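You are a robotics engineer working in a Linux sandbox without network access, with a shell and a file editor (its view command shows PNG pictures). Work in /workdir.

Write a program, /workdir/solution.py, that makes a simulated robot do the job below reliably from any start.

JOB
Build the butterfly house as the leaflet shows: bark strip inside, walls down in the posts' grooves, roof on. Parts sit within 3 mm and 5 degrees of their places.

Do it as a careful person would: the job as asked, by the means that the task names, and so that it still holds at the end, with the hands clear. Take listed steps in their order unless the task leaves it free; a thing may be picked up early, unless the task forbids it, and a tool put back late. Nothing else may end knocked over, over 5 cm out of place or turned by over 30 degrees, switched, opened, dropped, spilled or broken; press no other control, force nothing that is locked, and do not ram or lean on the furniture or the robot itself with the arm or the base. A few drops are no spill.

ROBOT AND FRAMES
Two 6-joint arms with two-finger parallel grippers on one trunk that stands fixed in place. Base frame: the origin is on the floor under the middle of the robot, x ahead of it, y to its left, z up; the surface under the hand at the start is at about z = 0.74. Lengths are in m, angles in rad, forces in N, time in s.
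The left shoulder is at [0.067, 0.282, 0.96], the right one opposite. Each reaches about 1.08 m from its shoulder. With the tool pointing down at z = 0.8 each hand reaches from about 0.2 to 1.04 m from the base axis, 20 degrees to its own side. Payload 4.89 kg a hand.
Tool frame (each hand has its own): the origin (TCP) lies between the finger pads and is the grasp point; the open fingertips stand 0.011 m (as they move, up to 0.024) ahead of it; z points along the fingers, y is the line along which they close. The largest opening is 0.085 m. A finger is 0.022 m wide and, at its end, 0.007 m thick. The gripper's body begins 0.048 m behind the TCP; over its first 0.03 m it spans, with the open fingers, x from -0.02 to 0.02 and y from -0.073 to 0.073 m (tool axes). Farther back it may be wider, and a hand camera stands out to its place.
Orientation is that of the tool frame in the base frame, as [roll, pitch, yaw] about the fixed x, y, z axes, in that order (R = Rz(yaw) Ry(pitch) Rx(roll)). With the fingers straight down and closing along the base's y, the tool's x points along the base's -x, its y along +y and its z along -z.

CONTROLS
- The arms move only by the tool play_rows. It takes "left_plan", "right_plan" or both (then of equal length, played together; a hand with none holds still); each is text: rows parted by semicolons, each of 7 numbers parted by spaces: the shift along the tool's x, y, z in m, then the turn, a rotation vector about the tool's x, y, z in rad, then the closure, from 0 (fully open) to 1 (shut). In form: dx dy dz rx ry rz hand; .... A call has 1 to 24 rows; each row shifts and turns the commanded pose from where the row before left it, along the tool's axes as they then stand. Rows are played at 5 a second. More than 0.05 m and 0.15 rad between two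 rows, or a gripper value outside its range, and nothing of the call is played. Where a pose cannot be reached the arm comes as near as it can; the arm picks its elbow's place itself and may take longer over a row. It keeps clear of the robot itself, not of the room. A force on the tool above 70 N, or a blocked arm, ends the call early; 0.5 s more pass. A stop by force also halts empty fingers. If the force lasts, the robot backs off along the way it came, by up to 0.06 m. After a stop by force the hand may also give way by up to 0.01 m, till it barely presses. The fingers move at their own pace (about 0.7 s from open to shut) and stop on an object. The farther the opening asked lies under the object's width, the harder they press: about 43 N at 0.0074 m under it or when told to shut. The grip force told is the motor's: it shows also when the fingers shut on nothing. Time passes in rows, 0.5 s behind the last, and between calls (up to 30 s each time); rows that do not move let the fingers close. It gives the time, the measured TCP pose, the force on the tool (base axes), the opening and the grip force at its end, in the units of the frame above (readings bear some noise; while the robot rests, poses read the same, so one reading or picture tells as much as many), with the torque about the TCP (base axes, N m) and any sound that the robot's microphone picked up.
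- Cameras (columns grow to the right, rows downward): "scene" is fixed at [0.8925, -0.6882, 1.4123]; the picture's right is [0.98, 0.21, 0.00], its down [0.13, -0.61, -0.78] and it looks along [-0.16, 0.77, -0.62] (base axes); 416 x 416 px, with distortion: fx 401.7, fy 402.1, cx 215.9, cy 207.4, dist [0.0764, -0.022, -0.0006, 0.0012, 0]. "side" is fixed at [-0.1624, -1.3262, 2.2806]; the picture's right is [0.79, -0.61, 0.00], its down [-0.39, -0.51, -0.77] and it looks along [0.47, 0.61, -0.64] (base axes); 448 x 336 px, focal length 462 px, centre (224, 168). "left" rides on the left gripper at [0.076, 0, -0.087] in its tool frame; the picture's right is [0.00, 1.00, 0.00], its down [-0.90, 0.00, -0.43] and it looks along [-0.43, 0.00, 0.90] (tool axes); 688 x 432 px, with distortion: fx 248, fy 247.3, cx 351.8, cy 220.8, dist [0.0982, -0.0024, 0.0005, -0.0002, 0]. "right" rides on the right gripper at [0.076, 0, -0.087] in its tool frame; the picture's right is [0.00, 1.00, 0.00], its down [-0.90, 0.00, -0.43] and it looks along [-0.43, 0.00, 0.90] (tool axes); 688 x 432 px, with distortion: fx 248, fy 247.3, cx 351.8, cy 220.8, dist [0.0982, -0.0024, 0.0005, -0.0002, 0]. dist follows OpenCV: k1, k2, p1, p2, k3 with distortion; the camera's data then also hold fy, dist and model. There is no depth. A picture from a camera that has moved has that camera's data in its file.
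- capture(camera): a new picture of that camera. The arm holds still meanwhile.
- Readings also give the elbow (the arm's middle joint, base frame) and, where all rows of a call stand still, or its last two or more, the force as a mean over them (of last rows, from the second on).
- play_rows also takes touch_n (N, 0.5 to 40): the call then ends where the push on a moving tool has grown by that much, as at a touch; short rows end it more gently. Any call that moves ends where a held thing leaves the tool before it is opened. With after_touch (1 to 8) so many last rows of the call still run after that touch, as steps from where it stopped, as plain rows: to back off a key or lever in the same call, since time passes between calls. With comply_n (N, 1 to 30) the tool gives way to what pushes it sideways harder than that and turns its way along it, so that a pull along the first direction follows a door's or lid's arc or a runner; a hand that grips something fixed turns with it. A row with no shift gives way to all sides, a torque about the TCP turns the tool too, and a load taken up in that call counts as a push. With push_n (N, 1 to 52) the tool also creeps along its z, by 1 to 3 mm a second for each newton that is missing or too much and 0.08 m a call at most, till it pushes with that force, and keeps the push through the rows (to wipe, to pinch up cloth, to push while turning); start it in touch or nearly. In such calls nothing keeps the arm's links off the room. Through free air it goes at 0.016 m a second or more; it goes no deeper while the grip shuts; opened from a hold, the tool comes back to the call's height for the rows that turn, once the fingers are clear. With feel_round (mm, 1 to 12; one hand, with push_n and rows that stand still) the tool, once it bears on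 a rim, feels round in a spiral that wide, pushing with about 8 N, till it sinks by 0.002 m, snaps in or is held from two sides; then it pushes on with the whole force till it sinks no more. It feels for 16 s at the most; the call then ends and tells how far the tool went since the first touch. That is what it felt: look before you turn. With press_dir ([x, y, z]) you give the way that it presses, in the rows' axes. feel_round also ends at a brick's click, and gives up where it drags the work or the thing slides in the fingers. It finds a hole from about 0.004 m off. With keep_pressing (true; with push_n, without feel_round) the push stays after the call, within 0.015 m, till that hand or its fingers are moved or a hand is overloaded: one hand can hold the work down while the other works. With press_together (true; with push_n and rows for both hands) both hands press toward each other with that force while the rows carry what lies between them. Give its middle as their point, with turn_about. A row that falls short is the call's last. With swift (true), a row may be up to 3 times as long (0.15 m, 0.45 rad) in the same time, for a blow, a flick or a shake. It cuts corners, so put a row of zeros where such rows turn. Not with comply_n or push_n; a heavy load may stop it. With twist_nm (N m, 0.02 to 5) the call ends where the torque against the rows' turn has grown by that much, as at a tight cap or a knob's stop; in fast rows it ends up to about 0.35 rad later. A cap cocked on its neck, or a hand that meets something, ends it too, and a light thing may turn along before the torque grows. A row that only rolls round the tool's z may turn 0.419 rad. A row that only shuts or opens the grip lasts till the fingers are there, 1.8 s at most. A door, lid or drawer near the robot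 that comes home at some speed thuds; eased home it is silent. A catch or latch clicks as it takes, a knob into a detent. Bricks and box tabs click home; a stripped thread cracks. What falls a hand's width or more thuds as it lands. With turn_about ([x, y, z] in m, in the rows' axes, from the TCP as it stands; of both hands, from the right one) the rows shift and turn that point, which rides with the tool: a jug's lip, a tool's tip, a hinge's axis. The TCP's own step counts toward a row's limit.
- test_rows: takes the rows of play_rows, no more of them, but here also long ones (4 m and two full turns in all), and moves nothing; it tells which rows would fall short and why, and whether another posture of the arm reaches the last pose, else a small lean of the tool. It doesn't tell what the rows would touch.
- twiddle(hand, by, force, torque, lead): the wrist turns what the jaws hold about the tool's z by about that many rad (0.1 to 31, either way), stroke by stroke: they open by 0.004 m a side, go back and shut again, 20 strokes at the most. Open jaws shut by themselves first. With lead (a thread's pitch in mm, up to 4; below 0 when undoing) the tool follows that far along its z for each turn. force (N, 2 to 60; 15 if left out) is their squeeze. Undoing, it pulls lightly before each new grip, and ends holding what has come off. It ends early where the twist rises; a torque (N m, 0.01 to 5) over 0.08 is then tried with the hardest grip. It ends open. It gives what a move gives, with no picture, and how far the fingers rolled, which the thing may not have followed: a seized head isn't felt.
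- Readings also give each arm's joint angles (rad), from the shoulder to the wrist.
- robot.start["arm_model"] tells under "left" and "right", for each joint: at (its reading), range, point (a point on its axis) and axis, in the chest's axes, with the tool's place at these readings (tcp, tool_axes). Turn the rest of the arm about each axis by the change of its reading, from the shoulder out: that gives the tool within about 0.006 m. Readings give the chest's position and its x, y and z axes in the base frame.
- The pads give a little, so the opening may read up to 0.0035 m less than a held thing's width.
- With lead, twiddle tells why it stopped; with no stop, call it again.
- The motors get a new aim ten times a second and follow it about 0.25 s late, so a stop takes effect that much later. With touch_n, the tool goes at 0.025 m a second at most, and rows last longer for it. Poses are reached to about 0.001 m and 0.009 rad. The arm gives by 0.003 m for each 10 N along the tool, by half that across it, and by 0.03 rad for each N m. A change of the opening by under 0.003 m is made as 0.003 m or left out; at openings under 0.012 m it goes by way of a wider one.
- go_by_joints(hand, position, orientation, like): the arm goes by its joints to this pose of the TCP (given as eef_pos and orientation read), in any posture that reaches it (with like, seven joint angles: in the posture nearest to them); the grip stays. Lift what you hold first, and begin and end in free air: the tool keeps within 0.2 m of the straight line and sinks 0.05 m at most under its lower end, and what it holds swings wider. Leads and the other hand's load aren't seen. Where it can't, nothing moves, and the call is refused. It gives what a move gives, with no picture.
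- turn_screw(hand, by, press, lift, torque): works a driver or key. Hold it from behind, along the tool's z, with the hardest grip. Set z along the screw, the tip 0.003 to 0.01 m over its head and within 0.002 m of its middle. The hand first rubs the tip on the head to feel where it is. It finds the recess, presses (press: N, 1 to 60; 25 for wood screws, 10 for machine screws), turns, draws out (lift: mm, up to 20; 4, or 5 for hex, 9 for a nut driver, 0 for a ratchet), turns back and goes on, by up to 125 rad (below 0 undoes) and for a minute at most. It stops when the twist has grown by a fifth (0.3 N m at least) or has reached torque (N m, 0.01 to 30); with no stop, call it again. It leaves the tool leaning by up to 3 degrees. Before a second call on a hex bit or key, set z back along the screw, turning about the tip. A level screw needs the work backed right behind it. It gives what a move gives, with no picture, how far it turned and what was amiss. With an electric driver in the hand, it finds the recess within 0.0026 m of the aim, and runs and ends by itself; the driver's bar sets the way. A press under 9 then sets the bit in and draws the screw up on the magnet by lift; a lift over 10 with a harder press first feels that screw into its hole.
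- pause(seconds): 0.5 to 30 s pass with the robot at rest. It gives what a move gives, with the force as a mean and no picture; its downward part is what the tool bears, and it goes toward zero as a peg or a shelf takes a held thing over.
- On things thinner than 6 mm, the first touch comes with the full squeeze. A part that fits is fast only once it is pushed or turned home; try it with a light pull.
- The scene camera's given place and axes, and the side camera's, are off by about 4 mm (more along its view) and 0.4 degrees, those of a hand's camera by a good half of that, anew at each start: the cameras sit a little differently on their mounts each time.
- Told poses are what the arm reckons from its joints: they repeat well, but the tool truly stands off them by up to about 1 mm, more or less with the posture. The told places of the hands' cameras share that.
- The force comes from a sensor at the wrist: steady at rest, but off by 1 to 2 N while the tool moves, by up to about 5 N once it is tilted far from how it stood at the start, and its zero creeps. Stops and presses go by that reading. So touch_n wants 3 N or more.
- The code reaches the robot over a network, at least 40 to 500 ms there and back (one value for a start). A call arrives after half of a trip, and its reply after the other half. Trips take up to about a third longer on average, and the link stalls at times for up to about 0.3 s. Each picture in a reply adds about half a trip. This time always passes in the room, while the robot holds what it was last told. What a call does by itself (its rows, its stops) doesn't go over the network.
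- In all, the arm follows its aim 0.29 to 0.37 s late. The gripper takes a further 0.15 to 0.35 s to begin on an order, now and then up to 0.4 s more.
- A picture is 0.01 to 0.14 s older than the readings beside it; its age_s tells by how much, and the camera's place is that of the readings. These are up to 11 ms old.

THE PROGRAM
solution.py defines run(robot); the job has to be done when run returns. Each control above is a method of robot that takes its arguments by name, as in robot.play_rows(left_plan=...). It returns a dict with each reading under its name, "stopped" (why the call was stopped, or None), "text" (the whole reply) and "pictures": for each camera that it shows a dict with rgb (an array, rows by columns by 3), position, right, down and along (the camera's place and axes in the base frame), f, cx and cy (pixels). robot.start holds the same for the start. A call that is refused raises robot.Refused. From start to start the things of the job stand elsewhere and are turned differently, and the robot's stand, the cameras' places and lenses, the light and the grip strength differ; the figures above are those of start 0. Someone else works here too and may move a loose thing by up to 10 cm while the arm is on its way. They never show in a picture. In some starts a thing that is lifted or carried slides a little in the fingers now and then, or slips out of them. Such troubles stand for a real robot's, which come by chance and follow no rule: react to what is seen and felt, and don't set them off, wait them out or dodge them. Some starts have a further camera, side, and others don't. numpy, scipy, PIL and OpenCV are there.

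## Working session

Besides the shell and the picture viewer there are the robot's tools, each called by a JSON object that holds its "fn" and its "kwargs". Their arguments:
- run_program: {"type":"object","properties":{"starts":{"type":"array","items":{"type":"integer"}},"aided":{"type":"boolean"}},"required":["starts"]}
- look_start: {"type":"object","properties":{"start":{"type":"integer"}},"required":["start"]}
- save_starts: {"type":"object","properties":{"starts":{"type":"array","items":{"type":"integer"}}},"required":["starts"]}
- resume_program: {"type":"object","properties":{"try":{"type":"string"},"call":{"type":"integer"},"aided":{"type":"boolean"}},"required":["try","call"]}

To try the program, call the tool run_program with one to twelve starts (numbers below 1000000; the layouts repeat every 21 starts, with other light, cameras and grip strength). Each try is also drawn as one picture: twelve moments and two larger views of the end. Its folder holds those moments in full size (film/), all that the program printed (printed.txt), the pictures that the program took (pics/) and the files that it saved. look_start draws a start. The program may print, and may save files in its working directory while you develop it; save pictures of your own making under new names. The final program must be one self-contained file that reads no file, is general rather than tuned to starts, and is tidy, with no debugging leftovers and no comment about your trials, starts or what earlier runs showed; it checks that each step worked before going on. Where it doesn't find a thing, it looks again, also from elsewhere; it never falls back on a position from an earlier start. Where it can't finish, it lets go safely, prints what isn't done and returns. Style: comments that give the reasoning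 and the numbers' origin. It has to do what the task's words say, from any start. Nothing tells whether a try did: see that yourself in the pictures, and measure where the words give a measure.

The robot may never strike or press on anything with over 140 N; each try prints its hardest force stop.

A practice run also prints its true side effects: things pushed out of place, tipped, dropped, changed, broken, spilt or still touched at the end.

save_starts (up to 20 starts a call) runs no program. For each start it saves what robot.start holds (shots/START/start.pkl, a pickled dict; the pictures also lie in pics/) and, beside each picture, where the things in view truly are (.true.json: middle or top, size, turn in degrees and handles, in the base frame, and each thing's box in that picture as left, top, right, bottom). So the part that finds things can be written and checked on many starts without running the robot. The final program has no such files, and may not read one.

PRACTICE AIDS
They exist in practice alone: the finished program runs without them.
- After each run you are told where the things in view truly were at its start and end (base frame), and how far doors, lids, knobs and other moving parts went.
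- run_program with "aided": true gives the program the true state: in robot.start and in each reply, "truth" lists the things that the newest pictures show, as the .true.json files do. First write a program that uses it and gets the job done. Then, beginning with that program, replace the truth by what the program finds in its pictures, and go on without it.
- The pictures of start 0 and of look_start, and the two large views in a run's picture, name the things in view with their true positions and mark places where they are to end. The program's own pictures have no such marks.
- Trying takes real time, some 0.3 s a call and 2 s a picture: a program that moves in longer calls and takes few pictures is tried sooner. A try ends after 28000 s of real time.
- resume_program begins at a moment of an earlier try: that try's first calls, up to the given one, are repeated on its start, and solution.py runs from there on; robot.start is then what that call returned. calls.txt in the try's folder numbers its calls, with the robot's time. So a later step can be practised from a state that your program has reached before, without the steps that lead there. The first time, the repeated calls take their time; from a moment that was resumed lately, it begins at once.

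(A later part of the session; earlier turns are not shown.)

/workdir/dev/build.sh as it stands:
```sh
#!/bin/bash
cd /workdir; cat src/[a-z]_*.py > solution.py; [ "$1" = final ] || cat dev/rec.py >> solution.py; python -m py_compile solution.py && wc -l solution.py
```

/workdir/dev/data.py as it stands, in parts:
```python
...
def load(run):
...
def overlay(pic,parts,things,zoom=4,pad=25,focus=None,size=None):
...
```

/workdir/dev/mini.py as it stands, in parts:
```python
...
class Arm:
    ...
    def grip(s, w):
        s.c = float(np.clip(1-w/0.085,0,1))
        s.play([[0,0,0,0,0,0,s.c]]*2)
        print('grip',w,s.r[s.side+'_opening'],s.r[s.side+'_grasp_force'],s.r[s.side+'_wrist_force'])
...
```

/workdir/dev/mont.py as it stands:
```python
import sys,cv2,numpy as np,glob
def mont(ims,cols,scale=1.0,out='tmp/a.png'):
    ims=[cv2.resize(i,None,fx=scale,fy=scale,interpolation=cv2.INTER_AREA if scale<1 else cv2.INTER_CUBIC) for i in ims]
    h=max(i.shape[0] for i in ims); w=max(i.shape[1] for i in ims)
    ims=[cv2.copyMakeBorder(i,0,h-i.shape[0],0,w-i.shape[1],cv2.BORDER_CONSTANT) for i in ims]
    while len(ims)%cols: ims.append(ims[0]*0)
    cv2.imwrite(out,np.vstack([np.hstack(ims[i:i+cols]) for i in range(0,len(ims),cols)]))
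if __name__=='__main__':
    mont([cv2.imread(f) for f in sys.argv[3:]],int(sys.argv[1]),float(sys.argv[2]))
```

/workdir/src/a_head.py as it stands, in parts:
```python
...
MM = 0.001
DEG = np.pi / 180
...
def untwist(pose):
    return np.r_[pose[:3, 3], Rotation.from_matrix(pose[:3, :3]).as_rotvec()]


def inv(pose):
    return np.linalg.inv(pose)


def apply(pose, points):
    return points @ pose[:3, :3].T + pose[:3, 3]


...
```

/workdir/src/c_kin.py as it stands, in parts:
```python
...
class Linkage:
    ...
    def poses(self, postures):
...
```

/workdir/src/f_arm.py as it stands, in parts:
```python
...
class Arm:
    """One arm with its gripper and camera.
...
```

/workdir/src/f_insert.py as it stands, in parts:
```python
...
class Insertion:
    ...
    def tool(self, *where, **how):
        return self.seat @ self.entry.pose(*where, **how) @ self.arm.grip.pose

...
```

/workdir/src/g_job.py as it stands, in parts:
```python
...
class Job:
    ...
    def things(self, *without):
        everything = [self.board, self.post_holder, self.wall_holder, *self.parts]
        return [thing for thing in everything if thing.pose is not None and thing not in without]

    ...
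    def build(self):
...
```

```bash
cd /workdir; cat src/f_arm.py src/f_insert.py
```

```text
# ----------------------------------------------------------------------------- driving an arm

GUARD_N = 12  # near things a move ends at this push: well over the sensor's drift of 1 to 5 N


class Arm:
    """One arm with its gripper and camera.

    Rows move the commanded pose, which is never told. The arm follows it to about half a
    millimetre and a quarter of a degree, so self.aim estimates it with a Kalman filter
    from the readings of all free moves since the last stop.
    """

    READING_SPREAD = np.diag(np.repeat([0.35 * MM, 0.17 * DEG], 3) ** 2)
    DRIFT_SPREAD = np.diag(np.repeat([0.15 * MM, 0.04 * DEG], 3) ** 2)

    def __init__(self, robot, side):
        self.robot, self.side = robot, side
        self.linkage = Linkage(np.add(robot.start['chest position'], robot.start['arm_model'][side]['point'][0]))
        self.part = self.grip = None  # what the hand holds, and how
        self.mount = np.eye(4)  # the camera's true pose in its told frame
        self._read(robot.start)
        self._restart_aim()
        self.order = self.opening  # the opening asked for

    def _read(self, reply):
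        self.pose = shift(*reply[self.side + '_eef_pos'])
        self.pose[:3, :3] = Rotation.from_euler('xyz', reply[self.side + '_orientation']).as_matrix()
        self.force = np.array(reply[self.side + '_wrist_force'])
        self.opening = reply[self.side + '_opening']
        if self.part:
            self.part.pose = self.pose @ inv(self.grip.pose)

    def _restart_aim(self):
        self.aim, self.aim_spread = self.pose, self.READING_SPREAD * 4

    def _update_aim(self, aim, free):
        # An error in the aim's turn becomes an error of place as the tool travels.
        carry = np.eye(6)
        carry[:3, 3:] = np.cross(np.eye(3), aim[:3, 3] - self.aim[:3, 3]).T
        self.aim, self.aim_spread = aim, carry @ self.aim_spread @ carry.T + self.DRIFT_SPREAD
        if free:
            gain = self.aim_spread @ inv(self.aim_spread + self.READING_SPREAD)
            error = gain @ np.r_[self.pose[:3, 3] - aim[:3, 3], untwist(self.pose @ inv(aim))[3:]]
            self.aim = turn(*error[3:]) @ aim
            self.aim[:3, 3] = aim[:3, 3] + error[:3]
            self.aim_spread = (np.eye(6) - gain) @ self.aim_spread

    def follow(self, poses, touch=None, free=True):
        """Go through these poses, a row each. False if a touch or anything else stopped it.

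        free says that the tool ends clear of everything, so that the reading tells the aim.
        """
        closure = float(np.clip(1 - self.order / OPEN, 0, 1))
        poses = [*poses, poses[-1]]  # a still row lets the arm catch up before it is read
        for first in range(0, len(poses), 24):
            chain = [self.aim, *poses[first:first + 24]]
            rows = '; '.join(' '.join('%.6f' % v for v in (*untwist(inv(a) @ b), closure))
                             for a, b in zip(chain, chain[1:]))
            options = {'touch_n': touch} if touch else {}
            reply = self.robot.play_rows(**{self.side + '_plan': rows}, **options)
            self._read(reply)
            if reply['stopped']:
                self._restart_aim()
                return False
            self._update_aim(chain[-1], free and first + 24 >= len(poses))
        return True

    def line(self, goal, touch=None, free=True):
        return self.follow(between(self.aim, goal, 0.02), touch, free)

    def glide(self, poses):
        """Follow a finely spaced route in rows of up to 35 mm and 0.12 rad."""
        kept = [self.aim]
        for pose, after in zip(poses, poses[1:]):
            step = untwist(inv(kept[-1]) @ after)
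            if np.linalg.norm(step[:3]) > 0.035 or np.linalg.norm(step[3:]) > 0.12:
                kept.append(pose)
        kept.append(poses[-1])
        return self.follow([pose for a, b in zip(kept, kept[1:]) for pose in between(a, b, 0.045, 0.14)])

    def set_jaws(self, opening):
        self.order = opening
        self.follow([self.aim], free=False)

    def holding(self):
        """The pads give, so the opening may read up to 3.5 mm under the part's width."""
        return -3.6 * MM < self.opening - self.grip.width < 2.5 * MM

    def picture(self):
        return Picture(self.robot.capture(camera=self.side)['pictures'][self.side], self)


# ----------------------------------------------------------------------------- going in

TOUCH_N = 3.5  # just over the force sensor's wander in motion


class Insertion:
    """One attempt to bring the held part from over its seat down into it."""

    def __init__(self, arm, seat, entry):
        self.arm, self.seat, self.entry = arm, seat, entry

    def tool(self, *where, **how):
        return self.seat @ self.entry.pose(*where, **how) @ self.arm.grip.pose

    def place(self, point):
        """Where this point of the part is, from its own place at the mouth, in the seat's axes."""
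        return apply(inv(self.seat) @ self.arm.part.pose, point) - point - self.entry.depth * UP

    def height(self):
        return self.place(self.entry.corner)[2]

    def sink(self, height, touch, step=1.2 * MM):
        """Straight down till the corner is at this height; False at a touch before that."""
        goal = shift(z=height - self.height()) @ self.arm.aim
        return self.arm.follow(between(self.arm.aim, goal, step), touch, free=False)

    def run(self):
        kind = self.arm.part.kind
        entered = self.enter_peg() if kind.peg else self.enter_wall() if kind is WALL else self.enter_roof()
        return entered and self.go_home()

    def back_out(self):
        self.arm.line(shift(z=self.entry.hover - self.height()) @ self.arm.aim)

    def enter_peg(self):
        """The tilted peg's lowest corner dips into the hole, slides on to the hole's corner and
        draws the loose board along a little. The far edges are then sure to clear the rim."""
        arm = self.arm
        if not arm.line(self.tool(4 * MM, -3 * MM), GUARD_N):
            return False
        free = arm.force[2]
        touched = not self.sink(-4.5 * MM, TOUCH_N)
        note('touch %d h %.1f F %.1f' % (touched, self.height() / MM, arm.force[2] - free))
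        if touched and arm.force[2] - free > 1.5:
            arm.line(shift(z=1 * MM) @ arm.aim, free=False)
        # The touch tells the height better than the pictures: there the corner is 1.5 mm deep.
        lift = self.height() + 1.5 * MM if touched else 0.0
        start = self.height() - lift
        way = [(start, -3, 1), (start, -1.5, 1), (start, 0, 1), (start, 1, 1), (start, 2, 1)]
        way += [(min(start, -depth * MM), out, lean) for depth, out, lean in (
            (2.5, 2, 1), (3.3, 2, 1), (4, 2, 1), (4.5, 2.2, 0.8), (5.2, 2.4, 0.6), (6, 2.5, 0.4), (7, 2.5, 0.2), (8, 2.5, 0))]
        poses = [self.tool(height + lift, out * MM, lean) for height, out, lean in way]
        done = arm.follow([arm.aim @ inv(poses[0]) @ pose for pose in poses[1:]], 8, free=False)
        note('slide %d h %.1f F %s' % (done, self.height() / MM, arm.force))
        return self.height() < -5 * MM

    def line_up(self, point, aside):
        """Bring this point of a wall to a quarter of a millimetre of the line through its grooves.

        The arm moves in steps of about 1 mm but reads far finer, so it tries till a reading fits.
        """
        arm = self.arm
        for nudge in (0, 0.7, -0.7, 0.4, -0.4, 0.7, -0.7, 0):
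            miss = self.place(point)[1] - aside
            if abs(miss) < 0.25 * MM:
                break
            arm.line(shift(*self.seat[:3, :3] @ [nudge * MM, -miss, 0]) @ arm.aim, free=False)
        note('up %.1f' % ((self.place(point)[1] - aside) / MM))

    def find_groove(self, corner):
        """Lower one corner of a wall 4 mm into its groove, feeling to both sides if need be."""
        lead = self.place(corner)[2] - self.height()
        for aside in (0, 0.9, -0.9, 1.8, -1.8, 2.7, -2.7):
            self.line_up(corner, aside * MM)
            self.sink(-4 * MM - lead, TOUCH_N)
            note('peck %.1f h %.1f' % (aside, self.place(corner)[2] / MM))
            if self.place(corner)[2] < -2.7 * MM:
                return True
            self.arm.line(shift(z=2 * MM) @ self.arm.aim, free=False)
        return False

    def enter_wall(self):
        """One end goes in well clear of its groove's bottom and then leans that post back by a
        millimetre, which leaves the other end as much room. Then the wall is levelled."""
        arm, corner = self.arm, self.entry.corner
        if not (arm.line(self.tool(3 * MM, -2 * MM), GUARD_N) and self.find_groove(corner)):
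            return False
        arm.line(shift(*self.seat[:3, 0] * (self.entry.side[0] * 1.3 * MM - self.place(corner)[0])) @ arm.aim, free=False)
        if not self.find_groove(-corner):
            return False
        return arm.follow(between(arm.aim, self.tool(-18 * MM, lean=0), 3 * MM, 1 * DEG), 8, free=False)

    def enter_roof(self):
        """The plug's edges are chamfered and the walls give way, so it goes straight in."""
        return self.arm.line(self.tool(4 * MM), GUARD_N)

    def go_home(self):
        """Down to the seat; it is reached if the part comes to bear no more than 2 mm short."""
        arm, bottom = self.arm, self.arm.grip.early - self.entry.depth
        if self.height() > bottom + 12 * MM:
            self.sink(bottom + 6 * MM, 8, 5 * MM)
        touched = not self.sink(bottom - (0 if arm.grip.early else 4 * MM), 6)
        note('home %d %.1f F %s' % (touched, (self.height() - bottom) / MM, arm.force))
        return self.height() < bottom + 2.5 * MM
```

```bash
cd /workdir; cat src/g_job.py; cat dev/rec.py; cat dev/data.py
```

```text
# ----------------------------------------------------------------------------- the job

SEEN = 0.42  # share of a part's edges to be found: a part gives over 0.5, a wrong place under 0.4
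ON_TABLE = (3 * MM, 3 * MM, 0.7 * MM, 0, 0, 3 * DEG)  # in z it is the arm's own error
ROUGH = (6 * MM, 6 * MM, 0, 0, 0, 10 * DEG)           # how far off a search by colour is
# Survey poses of the left hand (x, y, z, turn, slant), mirrored for the right one. The
# three turns at one place are what tells the camera's seat on its mount.
SURVEY = [(0.72, 0.45, 1.10, 0, 12), (0.75, 0.08, 1.10, 0, 12),
          (0.80, 0.22, 1.02, 100, 0), (0.80, 0.22, 1.02, -10, 0), (0.80, 0.22, 1.02, -120, 0)]
PARKED = (0.45, 0.55, 1.08, 17, 0)


def station(arm, x, y, z, about, slant):
    side = np.sign(arm.linkage.shoulder[1])
    return shift(x, y * side, z) @ turn(z=about * side * DEG) @ turn(y=-slant * DEG) @ HAND_DOWN


def apart(kind, a, b):
    """Distance of the middles and least angle between two poses of a part."""
    middle = kind.solids.poses[0, :3, 3]
    return (np.linalg.norm(apply(a, middle) - apply(b, middle)),
            min(np.linalg.norm(untwist(inv(a @ spin) @ b)[3:]) for spin in kind.turns))


class Job:
    def __init__(self, robot):
        self.arms = [Arm(robot, 'left'), Arm(robot, 'right')]
        self.board = Part('floor board', BOARD, 'orange')
        self.post_holder = Part('post holder', POST_HOLDER, 'tan')
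        self.wall_holder = Part('wall holder', WALL_HOLDER, 'tan')
        self.bark = Part('bark strip', BARK, 'brown')
        self.posts = [Part(f'post {n}', POST, 'white') for n in range(1, 5)]
        self.blue = Part('blue wall', WALL, 'blue')
        self.greens = [Part(f'green wall {n}', WALL, 'green') for n in (1, 2)]
        self.yellow = Part('yellow wall', WALL, 'yellow')
        self.roof = Part('roof', ROOF, 'red')
        self.parts = [self.bark, *self.posts, self.blue, *self.greens, self.yellow, self.roof]

    def things(self, *without):
        everything = [self.board, self.post_holder, self.wall_holder, *self.parts]
        return [thing for thing in everything if thing.pose is not None and thing not in without]

    def house(self):
        return [self.board] + [part for part in self.parts if part.seat is not None]

    # -- moving about

    def travel(self, arm, goal):
        load = arm.part.kind.solids.at(inv(arm.grip.pose)) if arm.part else None
        route = Planner(arm.linkage, self.things(arm.part)).route(arm.aim, goal, arm.opening, load)
        if route is None:
            raise Trouble(f'the {arm.side} hand has no free way')
        if not arm.glide(route):
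            raise Trouble(f'the {arm.side} hand was stopped on its way')

    def park(self, arm):
        if np.linalg.norm(arm.pose[:3, 3] - station(arm, *PARKED)[:3, 3]) > 0.02:
            self.travel(arm, station(arm, *PARKED))

    def clear_for(self, arm):
        for other in self.arms:
            if other is not arm:
                self.park(other)

    # -- looking

    def tour(self, stations):
        pictures = []
        for arm in self.arms:
            self.clear_for(arm)
            for place in stations:
                self.travel(arm, station(arm, *place))
                pictures.append(arm.picture())
        return pictures

    def find(self, pictures, parts, lift=0.0):
        """Search for these parts, all alike, standing this high over the table."""
        kind = parts[0].kind
        middle, half = kind.solids.poses[0, 2, 3] + lift, kind.solids.halves[0]
        heights = middle + half[2] * (np.linspace(-0.2, 0.9, 4) if half[2] > 0.03 else np.array([0.8]))
        found = []
        for score, x, y, yaw in search(pictures, parts[0].colour, 2 * half[:2], heights, count=len(parts) + 1):
            trial = Part('', kind, parts[0].colour, shift(x, y, TABLE_Z + lift) @ turn(z=yaw))
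            found.append((score + fit(pictures, [trial], self.things(*parts), ROUGH), trial.pose))
        for part, (score, pose) in zip(parts, sorted(found, key=lambda f: -f[0])):
            part.pose = pose

    def find_posts(self, pictures):
        """White on grey is too faint for the search, but the holder tells where they stand."""
        options = []
        for spin in POST_HOLDER.turns:
            for post, place in zip(self.posts, POSTS_IN_HOLDER):
                post.pose = self.post_holder.pose @ spin @ place
            support = 0
            for post in self.posts:
                turn_to_grooves(pictures, post, self.things())
                support += fit(pictures, [post], self.things(), (1 * MM, 1 * MM, 0, 0, 0, 1 * DEG))
            options.append((support, [post.pose for post in self.posts]))
        for post, pose in zip(self.posts, max(options, key=lambda option: option[0])[1]):
            post.pose = pose

    def survey(self):
        pictures = self.tour(SURVEY)
        for flat in (self.board, self.roof, self.post_holder, self.wall_holder):
            self.find(pictures, [flat])
        calibrate(pictures, self.things(), self.things())
        self.find(pictures, [self.bark])
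        for walls in ([self.blue], self.greens, [self.yellow]):
            self.find(pictures, walls, WALL_SLOT_HEIGHT)
        self.find_posts(pictures)
        calibrate(pictures, self.things(), self.things())

    def see_house(self, picture):
        house = self.house()
        before = [part.pose for part in house]
        support = fit([picture], house, self.things(), ON_TABLE)
        note('house', support, before[0], self.board.pose)
        if support < SEEN:
            for part, pose in zip(house, before):
                part.pose = pose
            raise Trouble('the house is not where it was')

    def see_held(self, arm, picture):
        """Measure how the part lies in the fingers. The pads fix it sideways; in their plane
        it may have slid or swung, which the second, looser fit is for."""
        part, before = arm.part, arm.part.pose
        swivel = (3 if part.kind is ROOF else 0.5) * DEG  # a round knob can turn between the pads
        results = []
        for looseness, handicap in ((1, 0), (5, 0.06)):
            part.pose = before
            spread = (1.5 * MM * looseness, 0.7 * MM, 1.5 * MM * looseness, 0.4 * DEG, 1.5 * DEG * looseness, swivel)
            results.append((fit([picture], [part], self.things(), spread, arm.pose) - handicap, part.pose))
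        support, part.pose = max(results, key=lambda result: result[0])
        note('held', support, arm.grip.pose, inv(part.pose) @ arm.pose)
        if support < SEEN:
            part.pose = before
        arm.grip.pose = inv(part.pose) @ arm.pose

    # -- taking and letting go

    def take(self, plan):
        """Look at the part from close by, grip it and lift it free."""
        arm, part, grip = plan.arm, plan.part, plan.grip
        self.clear_for(arm)
        self.travel(arm, part.pose @ grip.pose @ shift(z=-STAND_OFF))
        picture, before = arm.picture(), part.pose
        support = fit([picture], [part], self.things(), (3 * MM, 3 * MM, 0.5 * MM, 0.3 * DEG, 0.3 * DEG, 3 * DEG))
        note('part', support, before, part.pose)
        if support < SEEN:
            part.pose = before
            raise Trouble(f'the {part.name} is not where it was')
        tool = part.pose @ grip.pose
        arm.set_jaws(grip.opening)
        if not arm.follow(between(arm.aim, tool @ shift(z=-0.04), 0.02) + between(tool @ shift(z=-0.04), tool, 0.01), GUARD_N):
            raise Trouble(f'the hand met something on its way to the {part.name}')
        tool = arm.pose
        arm.set_jaws(0)
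        grip.pose = inv(part.pose) @ tool
        arm.part, arm.grip = part, grip
        if not arm.holding():
            raise Trouble(f'the jaws closed to {arm.opening / MM:.0f} mm on the {part.name}')
        if not arm.line(shift(z=part.kind.draw) @ arm.aim, GUARD_N + 8):
            raise Trouble(f'the {part.name} does not come free')

    def let_go(self, arm):
        """Open a little, draw back along the fingers, and open wide for the camera."""
        opening, arm.part = arm.grip.opening, None
        arm.set_jaws(opening)
        arm.line(arm.aim @ shift(z=-STAND_OFF))
        arm.set_jaws(OPEN)

    def set_down(self, plan):
        """Stand the held part on the table."""
        arm = plan.arm
        self.travel(arm, shift(z=0.03) @ plan.spot @ arm.grip.pose)
        self.see_held(arm, arm.picture())
        arm.line(shift(z=0.01) @ plan.spot @ arm.grip.pose, GUARD_N)
        arm.follow(between(arm.aim, shift(z=-0.015) @ arm.aim, 1.5 * MM), TOUCH_N, free=False)
        self.let_go(arm)
        support = fit([arm.picture()], [plan.part], self.things(), ON_TABLE)
        note('stood', support, plan.spot, plan.part.pose)

    # -- putting in

    def put(self, plan):
        arm, part, entry = plan.arm, plan.part, plan.entry
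        self.travel(arm, self.board.pose @ plan.seat @ entry.pose(entry.hover) @ arm.grip.pose)
        for attempt in range(5):
            picture = arm.picture()
            self.see_held(arm, picture)
            self.see_house(picture)
            seat = self.board.pose @ plan.seat
            if part.kind is WALL:
                seat = self.between_grooves(picture, seat)
            insertion = Insertion(arm, seat, entry)
            if insertion.run():
                break
            note('again', 0)
            insertion.back_out()
        else:
            raise Trouble(f'the {part.name} does not go in')
        self.let_go(arm)
        picture = arm.picture()
        part.pose = self.board.pose @ plan.seat
        self.see_house(picture)
        part.pose = seat = self.board.pose @ plan.seat
        support = fit([picture], [part], self.things(), (0.7 * MM, 0.7 * MM, 4 * MM, 0.7 * DEG, 0.7 * DEG, 1.5 * DEG))
        note('seated', support, seat, part.pose)
        part.pose, part.seat = seat, plan.seat

    def between_grooves(self, picture, seat):
        """A wall's seat as the tops of its two posts stand: they may lean a little in their holes."""
        mouths, ends = [], [apply(seat, np.array([x * CORNER, 0, 0.12])) for x in (-1, 1)]
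        for end in ends:
            post = min(self.posts, key=lambda post: np.linalg.norm(post.pose[:3, 3] - end))
            upright = post.pose
            support = fit([picture], [post], self.things(), (0.4 * MM, 0.4 * MM, 0, 0.6 * DEG, 0.6 * DEG, 1.2 * DEG))
            note('post', support, upright @ shift(z=0.135), post.pose @ shift(z=0.135))
            mouth = end + 0.2 * (apply(seat, 0.12 * UP) - end)  # in the middle of the groove
            mouths.append(apply(post.pose @ inv(upright), mouth) if support > SEEN else mouth)
            post.pose = upright
        a, b = apply(inv(seat), np.array(mouths))
        return seat @ shift(*(a + b)[:2] / 2) @ turn(z=np.arctan2(*(b - a)[1::-1]))

    # -- the whole

    def choose(self, now, later, seats):
        """The next move for one of the parts now, such that the rest also find seats in reach."""
        parts = now + later

        def plan(i, k, others_seated):
            ghosts = [Part('', parts[0].kind, '', self.board.pose @ seat)
                      for n, seat in enumerate(seats) if n != k and others_seated]
            return direct_plan(self.arms, parts[i], seats[k], self.board, self.things(parts[i]) + ghosts)

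        pairs = list(itertools.product(range(len(parts)), range(len(seats))))
        plans = {(i, k): plan(i, k, False) for i, k in pairs if i < len(now)}
        afterwards = {(i, k): min(plan(i, k, True).cost, STAGING_COST) for i, k in pairs if len(parts) > 1}
        _, i, k = min((min(plans[i, order[i]].cost, STAGING_COST)
                       + sum(afterwards[j, n] for j, n in enumerate(order) if j != i), i, order[i])
                      for order in itertools.permutations(range(len(seats))) for i in range(len(now)))
        best = plans[i, k]
        if best.cost >= STAGING_COST:
            best = staging_plan(self.arms, parts[i], seats[k], self.board, self.things(parts[i]))
        if np.isinf(best.cost):
            raise Trouble(f'no grip on the {parts[i].name} is in reach')
        return best

    def install(self, parts, seats, later=()):
        """Put each of these parts into one of the seats; those for later get what is left."""
        while now := [part for part in parts if part.seat is None]:
            taken = [part.seat[:3, 3] for part in self.parts if part.seat is not None]
            free = [seat for seat in seats if not any(np.allclose(seat[:3, 3], place) for place in taken)]
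            plan = self.choose(now, list(later), free)
            note(f'\n{plan.part.name} {plan.arm.side} cost {plan.cost:.1f} w {plan.grip.width / MM:.0f} slant '
                 f'{np.arcsin(-plan.grip.pose[2, 0]) / DEG:.0f}' + (' staged' if plan.seat is None else f' {plan.entry.side}'))
            self.take(plan)
            if plan.seat is None:
                self.set_down(plan)
            else:
                self.put(plan)

    def build(self):
        self.survey()
        self.install([self.bark], [BARK_SEAT])
        self.install(self.posts, [corner_seat(k) for k in range(4)])
        self.install([self.blue], [side_seat(0), side_seat(2)], later=[self.yellow])
        self.install(self.greens, [side_seat(1), side_seat(3)])
        self.install([self.yellow], [side_seat(0), side_seat(2)])
        self.install([self.roof], [ROOF_SEAT])
        for arm in self.arms:
            self.park(arm)


def note(text, support=None, a=None, b=None):
    more = '' if support is None else ' %.2f' % support
    if a is not None:
        more += ' [' + ' '.join('%.1f' % v for v in untwist(inv(a) @ b) / ([MM] * 3 + [DEG] * 3)) + ']'
    print(text + more, end='; ')


def run(robot):
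    job = Job(robot)
    try:
        job.build()
    except Trouble as trouble:
        print('Not finished:', trouble)

# ---- development recorder
import pickle as _pickle, time as _time
class _Rec:
    def __init__(s, robot):
        s._r = robot; s.start = robot.start; s.Refused = robot.Refused; s.log = [('start', {}, robot.start)]; s.truth = robot.start.get('truth')
    def __getattr__(s, name):
        f = getattr(s._r, name)
        def call(**kw):
            r = f(**kw); s.log.append((name, kw, r))
            if 'truth' in r and name == 'capture': s.truth = r['truth']
            return r
        return call
_run = run
REC = None
def run(robot):
    global REC
    REC = _Rec(robot); t0 = _time.process_time()
    try: _run(REC)
    finally:
        print('calls', len(REC.log), 'pictures', sum(n == 'capture' for n, _, _ in REC.log), 'cpu %.0f' % (_time.process_time() - t0))
        _pickle.dump(REC.log, open('log.pkl', 'wb'))
import sys,glob,pickle,os; sys.path.insert(0,'dev')
from mont import mont
exec(''.join(open(f).read() for f in sorted(glob.glob('src/[a-z]_*.py'))))
KINDS={'bark strip':(BARK,'brown'),'cedar floor board':(BOARD,'orange'),'grooved post':(POST,'white'),'post holder':(POST_HOLDER,'tan'),'wall holder':(WALL_HOLDER,'tan'),'red roof':(ROOF,'red')}
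def part_of(t):
    n=t['name']
    if 'panel' in n: k,c=WALL,n.split()[0]
    elif n in KINDS: k,c=KINDS[n]
    else: return None
    return Part(n,k,c,shift(t['centre'][0],t['centre'][1],t['foot_top_z'][0])@turn(z=t['yaw']*DEG))
class FakeRobot:
    def __init__(s,start): s.start=start
def load(run):
    L=pickle.load(open(run+'/log.pkl','rb')); R=FakeRobot(L[0][2]); A={s:Arm(R,s) for s in('left','right')}; pics=[]; TR={}
    for i,(name,kw,r) in enumerate(L):
        for t in r.get('truth',[]): TR[(t['name'],tuple(t['centre']))]=t
        if name=='capture':
            p=Picture(r['pictures'][kw['camera']],A[kw['camera']]); p.raw=r['pictures'][kw['camera']]['rgb']; p.truth=[q for q in map(part_of,r.get('truth',[])) if q]; p.rawtruth=r.get('truth',[]); p.call=i; pics.append(p)
        elif 'left_eef_pos' in r:
            for a in A.values(): a._read(r)
    return A,pics,[p for p in map(part_of,TR.values()) if p]
RUNS=sorted(glob.glob('runs/01[34]_*'))
np.set_printoptions(suppress=True,precision=2,linewidth=170)
def overlay(pic,parts,things,zoom=4,pad=25,focus=None,size=None):
    trs=[Trace(pic,p,Boxes.joined([t.boxes() for t in things if t is not p]),4) for p in parts]
    px=np.concatenate([t.pixels for t in trs[:focus]]) 
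    if not len(px): px=np.array([[344,216.]])
    lo=np.maximum(px.min(0)-pad,0).astype(int); hi=np.minimum(px.max(0)+pad,pic.size).astype(int)
    if size: zoom=size/max(hi-lo)
    im=cv2.resize(pic.raw[lo[1]:hi[1],lo[0]:hi[0],::-1],None,fx=zoom,fy=zoom,interpolation=cv2.INTER_CUBIC)
    for t in trs:
        off,v=matches(t.offsets,t.strengths,np.zeros(len(t.points)),1.0)
        for p,w in zip(t.pixels,v):
            cv2.circle(im,tuple((((p-lo+0.5)*zoom-0.5)*16).astype(int).tolist()),20,(0,255,0) if w>0.4 else (255,0,255),-1,cv2.LINE_AA,4)
    return im
def err(p,P,turns=None):
    T=[t for t in P if t.kind is p.kind and t.colour==p.colour]
    if not T: return np.zeros(3)
    t=min(T,key=lambda t:np.linalg.norm(t.pose[:2,3]-p.pose[:2,3])); m=360/(turns or len(p.kind.turns))
    return np.r_[(p.pose[:2,3]-t.pose[:2,3])*1000,(untwist(inv(t.pose)@p.pose)[5]/DEG+m/2)%m-m/2]
```

```bash
cd /workdir; dev/build.sh
```

```text
1311 solution.py
```

{"fn": "run_program", "kwargs": {"starts": [8], "aided": true}}

```text
start 8: the program ran to its end; ended at 134 s after 59 calls; force stops 0; side effects: house bark is still touched; picture: runs/015_start8/film.png
truly, at the start (base frame, m): cedar floor board middle [0.769, -0.032, 0.75], turned 77.0 degrees; grooved post middle [0.915, 0.354, 0.822], turned 106.0 degrees; grooved post middle [0.93, 0.301, 0.822], turned -164.0 degrees; grooved post middle [0.945, 0.248, 0.822], turned 106.0 degrees; grooved post middle [0.96, 0.195, 0.822], turned 16.0 degrees; bark strip middle [0.839, 0.141, 0.792], turned -143.0 degrees; yellow wall panel middle [0.692, -0.246, 0.807], turned -85.0 degrees; green wall panel middle [0.703, -0.365, 0.807], turned -85.0 degrees; green wall panel middle [0.802, -0.236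, 0.807], turned -85.0 degrees; blue wall panel middle [0.812, -0.356, 0.807], turned -85.0 degrees; red roof middle [0.738, 0.299, 0.778], turned -107.0 degrees; wall holder middle [0.752, -0.301, 0.755], turned -85.0 degrees; leaflet middle [1.096, -0.173, 0.873], turned -84.0 degrees
truly, at the end (base frame, m): cedar floor board middle [0.769, -0.025, 0.75], turned 77.0 degrees; grooved post middle [0.915, 0.354, 0.822], turned 106.0 degrees; grooved post middle [0.93, 0.301, 0.822], turned -164.0 degrees; grooved post middle [0.945, 0.248, 0.822], turned 106.0 degrees; grooved post middle [0.96, 0.195, 0.822], turned 16.0 degrees; bark strip middle [0.761, -0.014, 0.839], turned -105.0 degrees; yellow wall panel middle [0.692, -0.246, 0.807], turned -85.0 degrees; green wall panel middle [0.703, -0.365, 0.807], turned -85.0 degrees; green wall panel middle [0.802, -0.236, 0.807], turned -85.0 degrees; blue wall panel middle [0.812, -0.356, 0.807], turned -85.0 degrees; red roof middle [0.738, 0.299, 0.778], turned -107.0 degrees; wall holder middle [0.752, -0.301, 0.755], turned -85.0 degrees; post holder middle [0.946, 0.243, 0.755], turned -74.0 degrees; leaflet middle [1.096, -0.173, 0.873], turned -84.0 degrees

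bark strip left cost 0.0 w 12 slant 15 [1. 1.]; part 0.62 [-0.0 0.5 -0.2 0.1 -0.2 -1.3]; held 0.55 [-4.0 -1.0 3.0 -0.0 0.5 -0.1]; house 0.71 [0.8 0.4 -0.5 0.0 0.0 -0.0]; touch 1 h 1.6 F 0.5; slide 0 h 2.2 F [ 1.3 -1.   2.2]; again 0.00; held 0.63 [-2.2 0.4 2.5 0.1 -1.1 0.0]; house 0.74 [-0.1 0.1 0.5 0.0 0.0 0.1]; touch 1 h 3.5 F 0.7; slide 0 h 3.6 F [1.6 0.  1.7]; again 0.00; held 0.67 [-0.6 -0.4 0.2 0.0 1.4 0.0]; house 0.72 [0.0 0.0 -0.2 0.0 0.0 -0.0]; touch 1 h 3.7 F 1.0; slide 0 h 3.8 F [ 0.5 -0.2  2. ]; again 0.00; held 0.69 [-0.5 0.2 0.1 0.1 1.9 0.1]; house 0.73 [-0.3 0.1 0.1 0.0 0.0 0.1]; touch 1 h 2.5 F 1.2; slide 0 h 3.1 F [ 1.5 -0.3  2.2]; again 0.00; held 0.68 [0.3 0.1 0.5 0.1 0.4 0.1]; house 0.73 [4.4 0.6 0.1 0.0 0.0 -0.1]; touch 1 h 3.1 F 1.4; slide 0 h 4.3 F [ 1.1 -0.5  1.3]; again 0.00; Not finished: the bark strip does not go in
calls 60 pictures 16 cpu 9
```

```bash
cd /workdir; cat runs/015_start8/calls.txt | cut -c1-200 | sed -n 24,62p; ls runs/015_start8/pics; cat dev/mont.py
```

```text
24 58.7 s play_rows
25 58.9 s capture
26 71.0 s play_rows
27 72.3 s play_rows
28 77.8 s play_rows
29 78.0 s capture
30 80.2 s play_rows
31 83.9 s play_rows
32 85.8 s play_rows
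33 87.2 s play_rows
34 91.5 s play_rows
35 91.7 s capture
36 94.2 s play_rows
37 96.1 s play_rows
38 98.9 s play_rows
39 100.3 s play_rows
40 100.5 s capture
41 103.0 s play_rows
42 104.6 s play_rows
43 107.4 s play_rows
44 108.9 s play_rows
45 109.1 s capture
46 111.5 s play_rows
47 113.0 s play_rows
48 115.9 s play_rows
49 117.4 s play_rows
50 117.5 s capture
51 120.0 s play_rows
52 121.5 s play_rows
53 124.4 s play_rows
54 125.8 s play_rows
55 126.0 s capture
56 128.5 s play_rows
57 130.1 s play_rows
58 132.7 s play_rows
59 134.2 s play_rows
000_left.json
000_left.png
000_right.json
000_right.png
000_scene.json
000_scene.png
000_side.json
000_side.png
004_left.json
004_left.png
006_left.json
006_left.png
010_left.json
010_left.png
013_left.json
013_left.png
015_left.json
015_left.png
021_right.json
021_right.png
024_right.json
024_right.png
028_right.json
028_right.png
031_right.json
031_right.png
033_right.json
033_right.png
039_left.json
039_left.png
047_left.json
047_left.png
053_left.json
053_left.png
059_left.json
059_left.png
066_left.json
066_left.png
072_left.json
072_left.png
import sys,cv2,numpy as np,glob
def mont(ims,cols,scale=1.0,out='tmp/a.png'):
    ims=[cv2.resize(i,None,fx=scale,fy=scale,interpolation=cv2.INTER_AREA if scale<1 else cv2.INTER_CUBIC) for i in ims]
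    h=max(i.shape[0] for i in ims); w=max(i.shape[1] for i in ims)
    ims=[cv2.copyMakeBorder(i,0,h-i.shape[0],0,w-i.shape[1],cv2.BORDER_CONSTANT) for i in ims]
    while len(ims)%cols: ims.append(ims[0]*0)
    cv2.imwrite(out,np.vstack([np.hstack(ims[i:i+cols]) for i in range(0,len(ims),cols)]))
if __name__=='__main__':
    mont([cv2.imread(f) for f in sys.argv[3:]],int(sys.argv[1]),float(sys.argv[2]))
```

View /workdir/runs/015_start8/film.png

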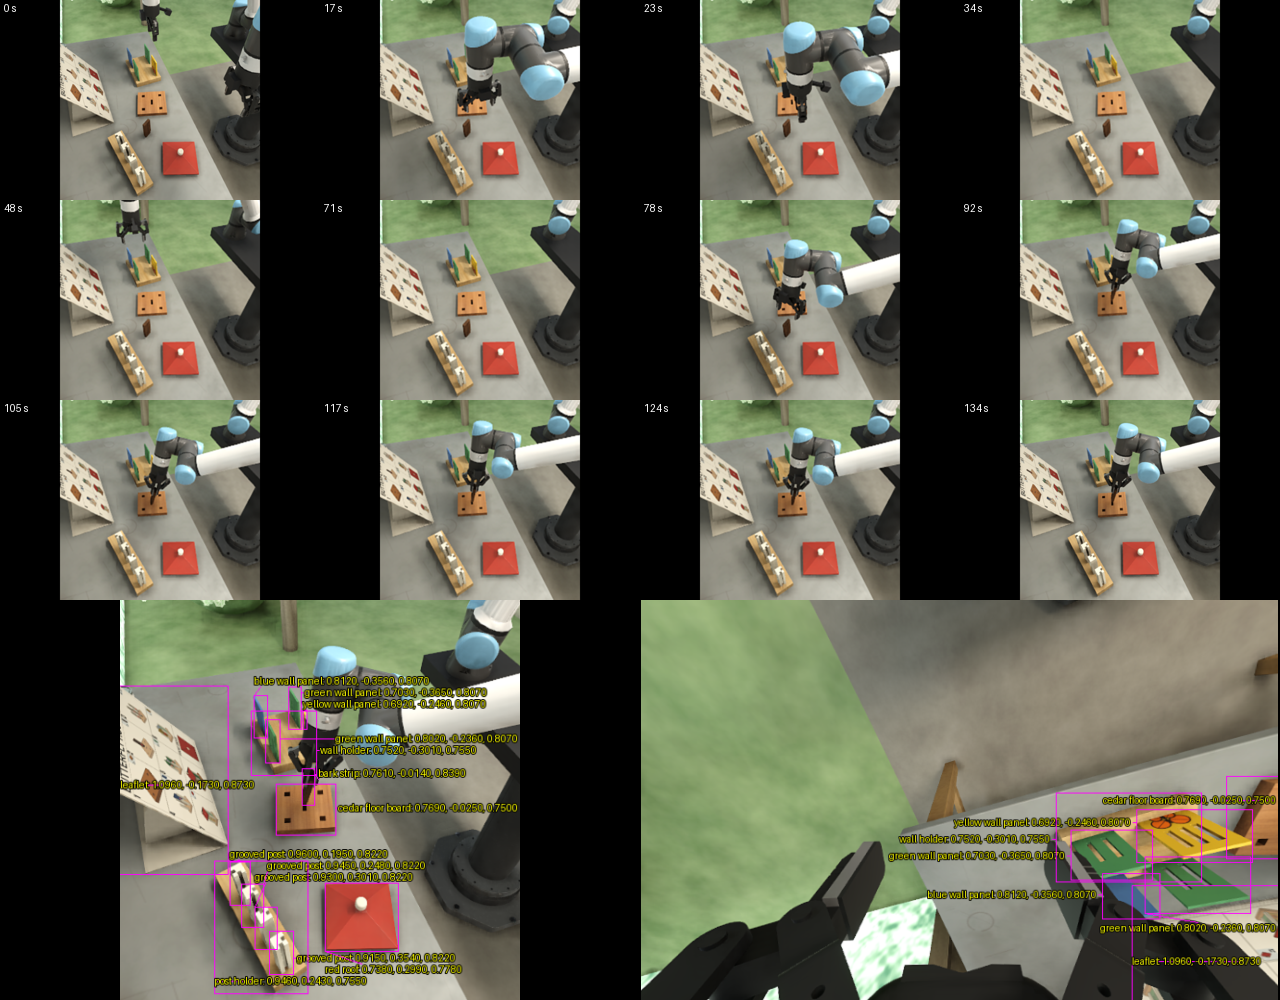

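```bash
cd /workdir; cat > tmp/t.py <<'E'
exec(open('dev/data.py').read())
L=pickle.load(open('runs/015_start8/log.pkl','rb'))
for i in range(29,60):
    n,kw,r=L[i]
    if n=='capture':
        print(i,'cap',[(t['centre'],t['foot_top_z'],t['yaw'],{k:v for k,v in t.items() if k not in('name','centre','foot_top_z','yaw','box')}) for t in r['truth'] if 'bark' in t['name']])
    else: print(i,r['left_eef_pos'],r['left_wrist_force'],r['left_opening'],r['stopped'],kw.get('touch_n'),len(kw['left_plan'].split(';')))
E
python tmp/t.py
```

```text
29 cap [([0.839, 0.141, 0.792], [0.74, 0.845], -143.0, {'size': [0.04, 0.012, 0.105], 'tilt': 0})]
30 [0.8267, 0.1314, 0.9008] [0.9, -0.1, 1.4] 0.0216 None None 2
31 [0.839, 0.1421, 0.8375] [0.7, 0.2, 0.8] 0.0216 None 12 7
32 [0.839, 0.142, 0.8374] [0.5, 0.2, 1.3] 0.012 None None 2
33 [0.8388, 0.1421, 0.8478] [0.2, 0.5, 1.3] 0.012 None 20 2
34 [0.7496, -0.0197, 0.8871] [0.2, -0.8, 2.7] 0.012 None None 17
35 cap [([0.758, -0.025, 0.843], [0.789, 0.897], -104.0, {'size': [0.04, 0.012, 0.105], 'tilt': 13})]
36 [0.7537, -0.0184, 0.8584] [1.1, 0.0, 2.3] 0.012 None 12 3
37 [0.7538, -0.0189, 0.8561] [1.0, -0.8, 2.8] 0.012 stopped in row 6 (left hand): the force on the tool changed by as much as was asked; the commanded pose now lies on the row's line, as far along as the tool got 3.5 9
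38 [0.7547, -0.0149, 0.8574] [1.3, -1.0, 2.2] 0.012 stopped in row 10 (left hand): the force on the tool changed by as much as was asked; the commanded pose now lies on the row's line, as far along as the tool got 8 13
39 [0.7543, -0.0146, 0.8846] [0.6, -0.8, 0.7] 0.012 None None 3
40 cap [([0.761, -0.02, 0.84], [0.787, 0.894], -104.0, {'size': [0.04, 0.012, 0.105], 'tilt': 11})]
41 [0.7545, -0.0161, 0.8574] [0.6, -0.8, 1.6] 0.012 None 12 3
42 [0.7545, -0.0162, 0.8566] [0.3, -0.4, 2.3] 0.012 stopped in row 5 (left hand): the force on the tool changed by as much as was asked; the commanded pose now lies on the row's line, as far along as the tool got 3.5 9
43 [0.7567, -0.0134, 0.8576] [1.6, 0.0, 1.7] 0.012 stopped in row 11 (left hand): the force on the tool changed by as much as was asked; the commanded pose now lies on the row's line, as far along as the tool got 8 13
44 [0.7566, -0.0133, 0.8832] [0.5, 0.1, 0.7] 0.012 None None 3
45 cap [([0.762, -0.017, 0.839], [0.785, 0.892], -104.0, {'size': [0.04, 0.012, 0.105], 'tilt': 9})]
46 [0.7547, -0.0149, 0.8573] [1.2, -0.7, 2.6] 0.012 None 12 3
47 [0.7547, -0.0151, 0.8565] [1.1, -1.2, 3.6] 0.012 stopped in row 4 (left hand): the force on the tool changed by as much as was asked; the commanded pose now lies on the row's line, as far along as the tool got 3.5 9
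48 [0.7567, -0.013, 0.8575] [0.5, -0.2, 2.0] 0.012 stopped in row 11 (left hand): the force on the tool changed by as much as was asked; the commanded pose now lies on the row's line, as far along as the tool got 8 13
49 [0.7564, -0.0127, 0.8836] [1.5, -0.5, 1.1] 0.012 None None 3
50 cap [([0.762, -0.017, 0.839], [0.785, 0.893], -104.0, {'size': [0.04, 0.012, 0.105], 'tilt': 10})]
51 [0.7543, -0.0151, 0.8574] [1.0, -0.5, 1.9] 0.012 None 12 3
52 [0.7544, -0.0154, 0.8554] [0.6, 0.2, 3.1] 0.012 stopped in row 4 (left hand): the force on the tool changed by as much as was asked; the commanded pose now lies on the row's line, as far along as the tool got 3.5 9
53 [0.7565, -0.0131, 0.8569] [1.5, -0.3, 2.2] 0.012 stopped in row 11 (left hand): the force on the tool changed by as much as was asked; the commanded pose now lies on the row's line, as far along as the tool got 8 13
54 [0.7564, -0.013, 0.8838] [0.5, -0.7, 1.7] 0.012 None None 3
55 cap [([0.762, -0.019, 0.84], [0.785, 0.894], -104.0, {'size': [0.04, 0.012, 0.105], 'tilt': 11})]
56 [0.7545, -0.0107, 0.8572] [0.4, -0.2, 1.0] 0.012 None 12 3
57 [0.7542, -0.0107, 0.8555] [0.7, -0.1, 2.4] 0.012 stopped in row 5 (left hand): the force on the tool changed by as much as was asked; the commanded pose now lies on the row's line, as far along as the tool got 3.5 9
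58 [0.7537, -0.0061, 0.8571] [1.1, -0.5, 1.3] 0.012 stopped in row 10 (left hand): the force on the tool changed by as much as was asked; the commanded pose now lies on the row's line, as far along as the tool got 8 13
59 [0.7532, -0.0062, 0.8824] [1.3, -0.5, 0.9] 0.012 None None 3
```

```bash
cd /workdir; python dev/mont.py 2 1.0 runs/015_start8/pics/039_left.png runs/015_start8/pics/047_left.png runs/015_start8/pics/053_left.png runs/015_start8/pics/072_left.png
```

```text
(no output)
```

View /workdir/tmp/a.png

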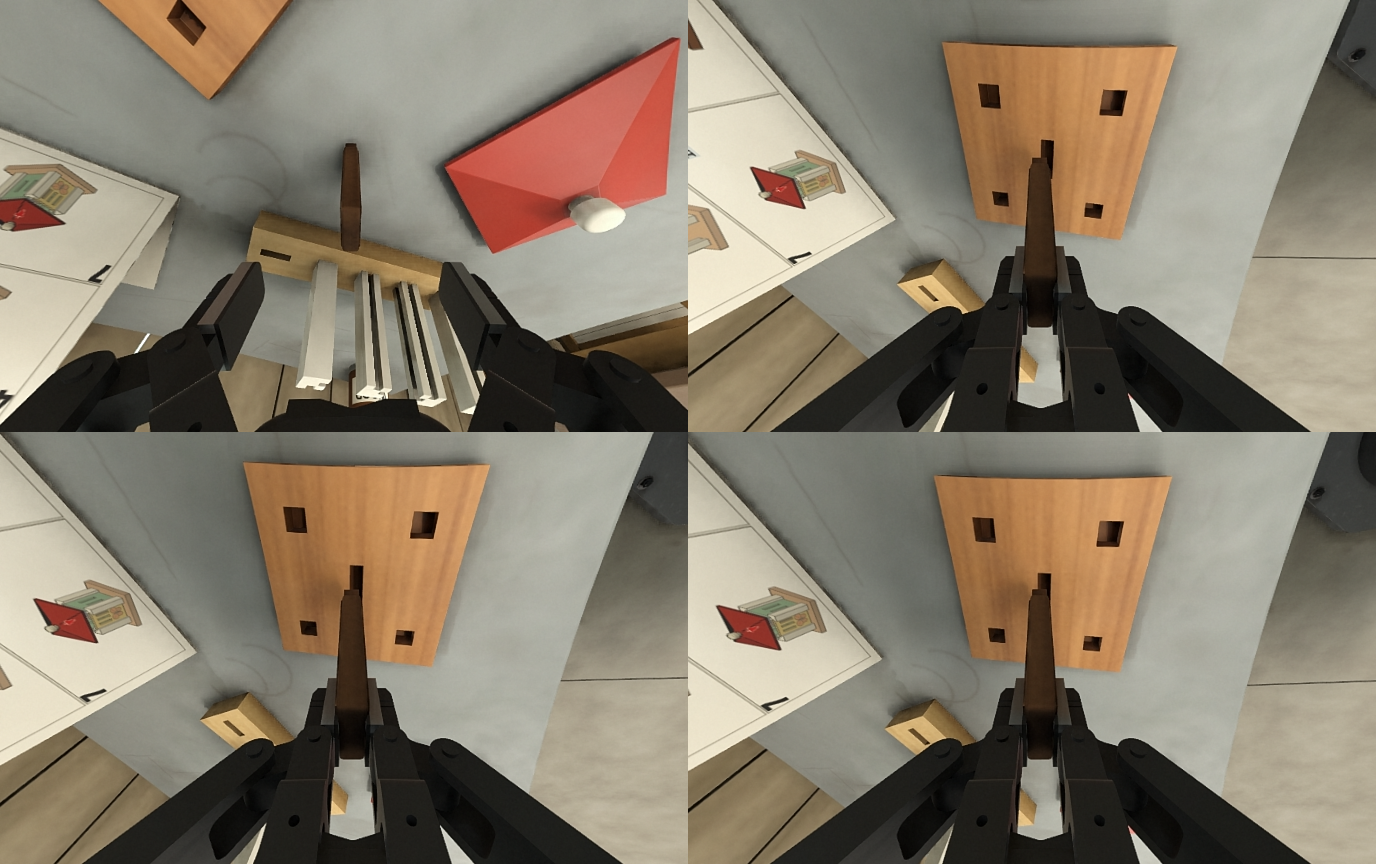

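```bash
cd /workdir; cat >> dev/data.py <<'E'

class Replay:
    """Feeds a logged run to the program again; raises StopIteration when the log ends or call kinds differ."""
    class Refused(Exception): pass
    def __init__(s,run,stop=None):
        s.L=pickle.load(open(run+'/log.pkl','rb')); s.start=s.L[0][2]; s.i=0; s.stop=stop or len(s.L)-1; s.truth=s.start.get('truth')
    def __getattr__(s,name):
        def call(**kw):
            if s.i>=s.stop or s.L[s.i+1][0]!=name: raise StopIteration(s.i)
            s.i+=1; r=s.L[s.i][2]
            if name=='capture': s.truth=r.get('truth'); s.raw=r['pictures'][kw['camera']]['rgb']
            return r
        return call
def replay(run,stop=None):
    R=Replay(run,stop); job=Job(R); pics=[]
    old=Arm.picture
    def picture(self):
        p=old(self); p.raw=R.raw; p.call=R.i; p.rawtruth=R.truth; p.poses={t:t.pose for t in job.things()}; p.held=self.part; pics.append(p); return p
    Arm.picture=picture
    try: job.build()
    except (StopIteration,Trouble) as e: print('\nend',R.i,repr(e))
    Arm.picture=old
    return job,pics
E
cat > tmp/t.py <<'E'
exec(open('dev/data.py').read())
job,pics=replay('runs/015_start8',36)
print(untwist(job.arms[0].mount)/([MM]*3+[DEG]*3))
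p=pics[-1]
b=job.bark; fitted=b.pose
b.pose=p.poses[b]; print(apply(b.pose,np.array([0,0,0.0525])))
ims=[overlay(p,[b],job.things(),size=800)]
b.pose=p.tool@inv(job.arms[0].grip.pose); print(apply(b.pose,np.array([0,0,0.0525])))
ims.append(overlay(p,[b],job.things(),size=800))
p=pics[-2]; b.pose=p.poses[b]
ims.append(overlay(p,[b],job.things(),size=800))
mont(ims,3)
E
python tmp/t.py
```

```text
bark strip left cost 0.0 w 12 slant 15 [1. 1.]; part 0.62 [-0.0 0.5 -0.2 0.1 -0.2 -1.3]; held 0.55 [-4.0 -1.0 3.0 -0.0 0.5 -0.1]; house 0.71 [0.8 0.4 -0.5 0.0 0.0 -0.0]; 
end 36 StopIteration(36)
[-0.61 -0.23 -1.28  0.04  0.29 -0.14]
[ 0.76 -0.03  0.84]
[ 0.76 -0.03  0.85]
```

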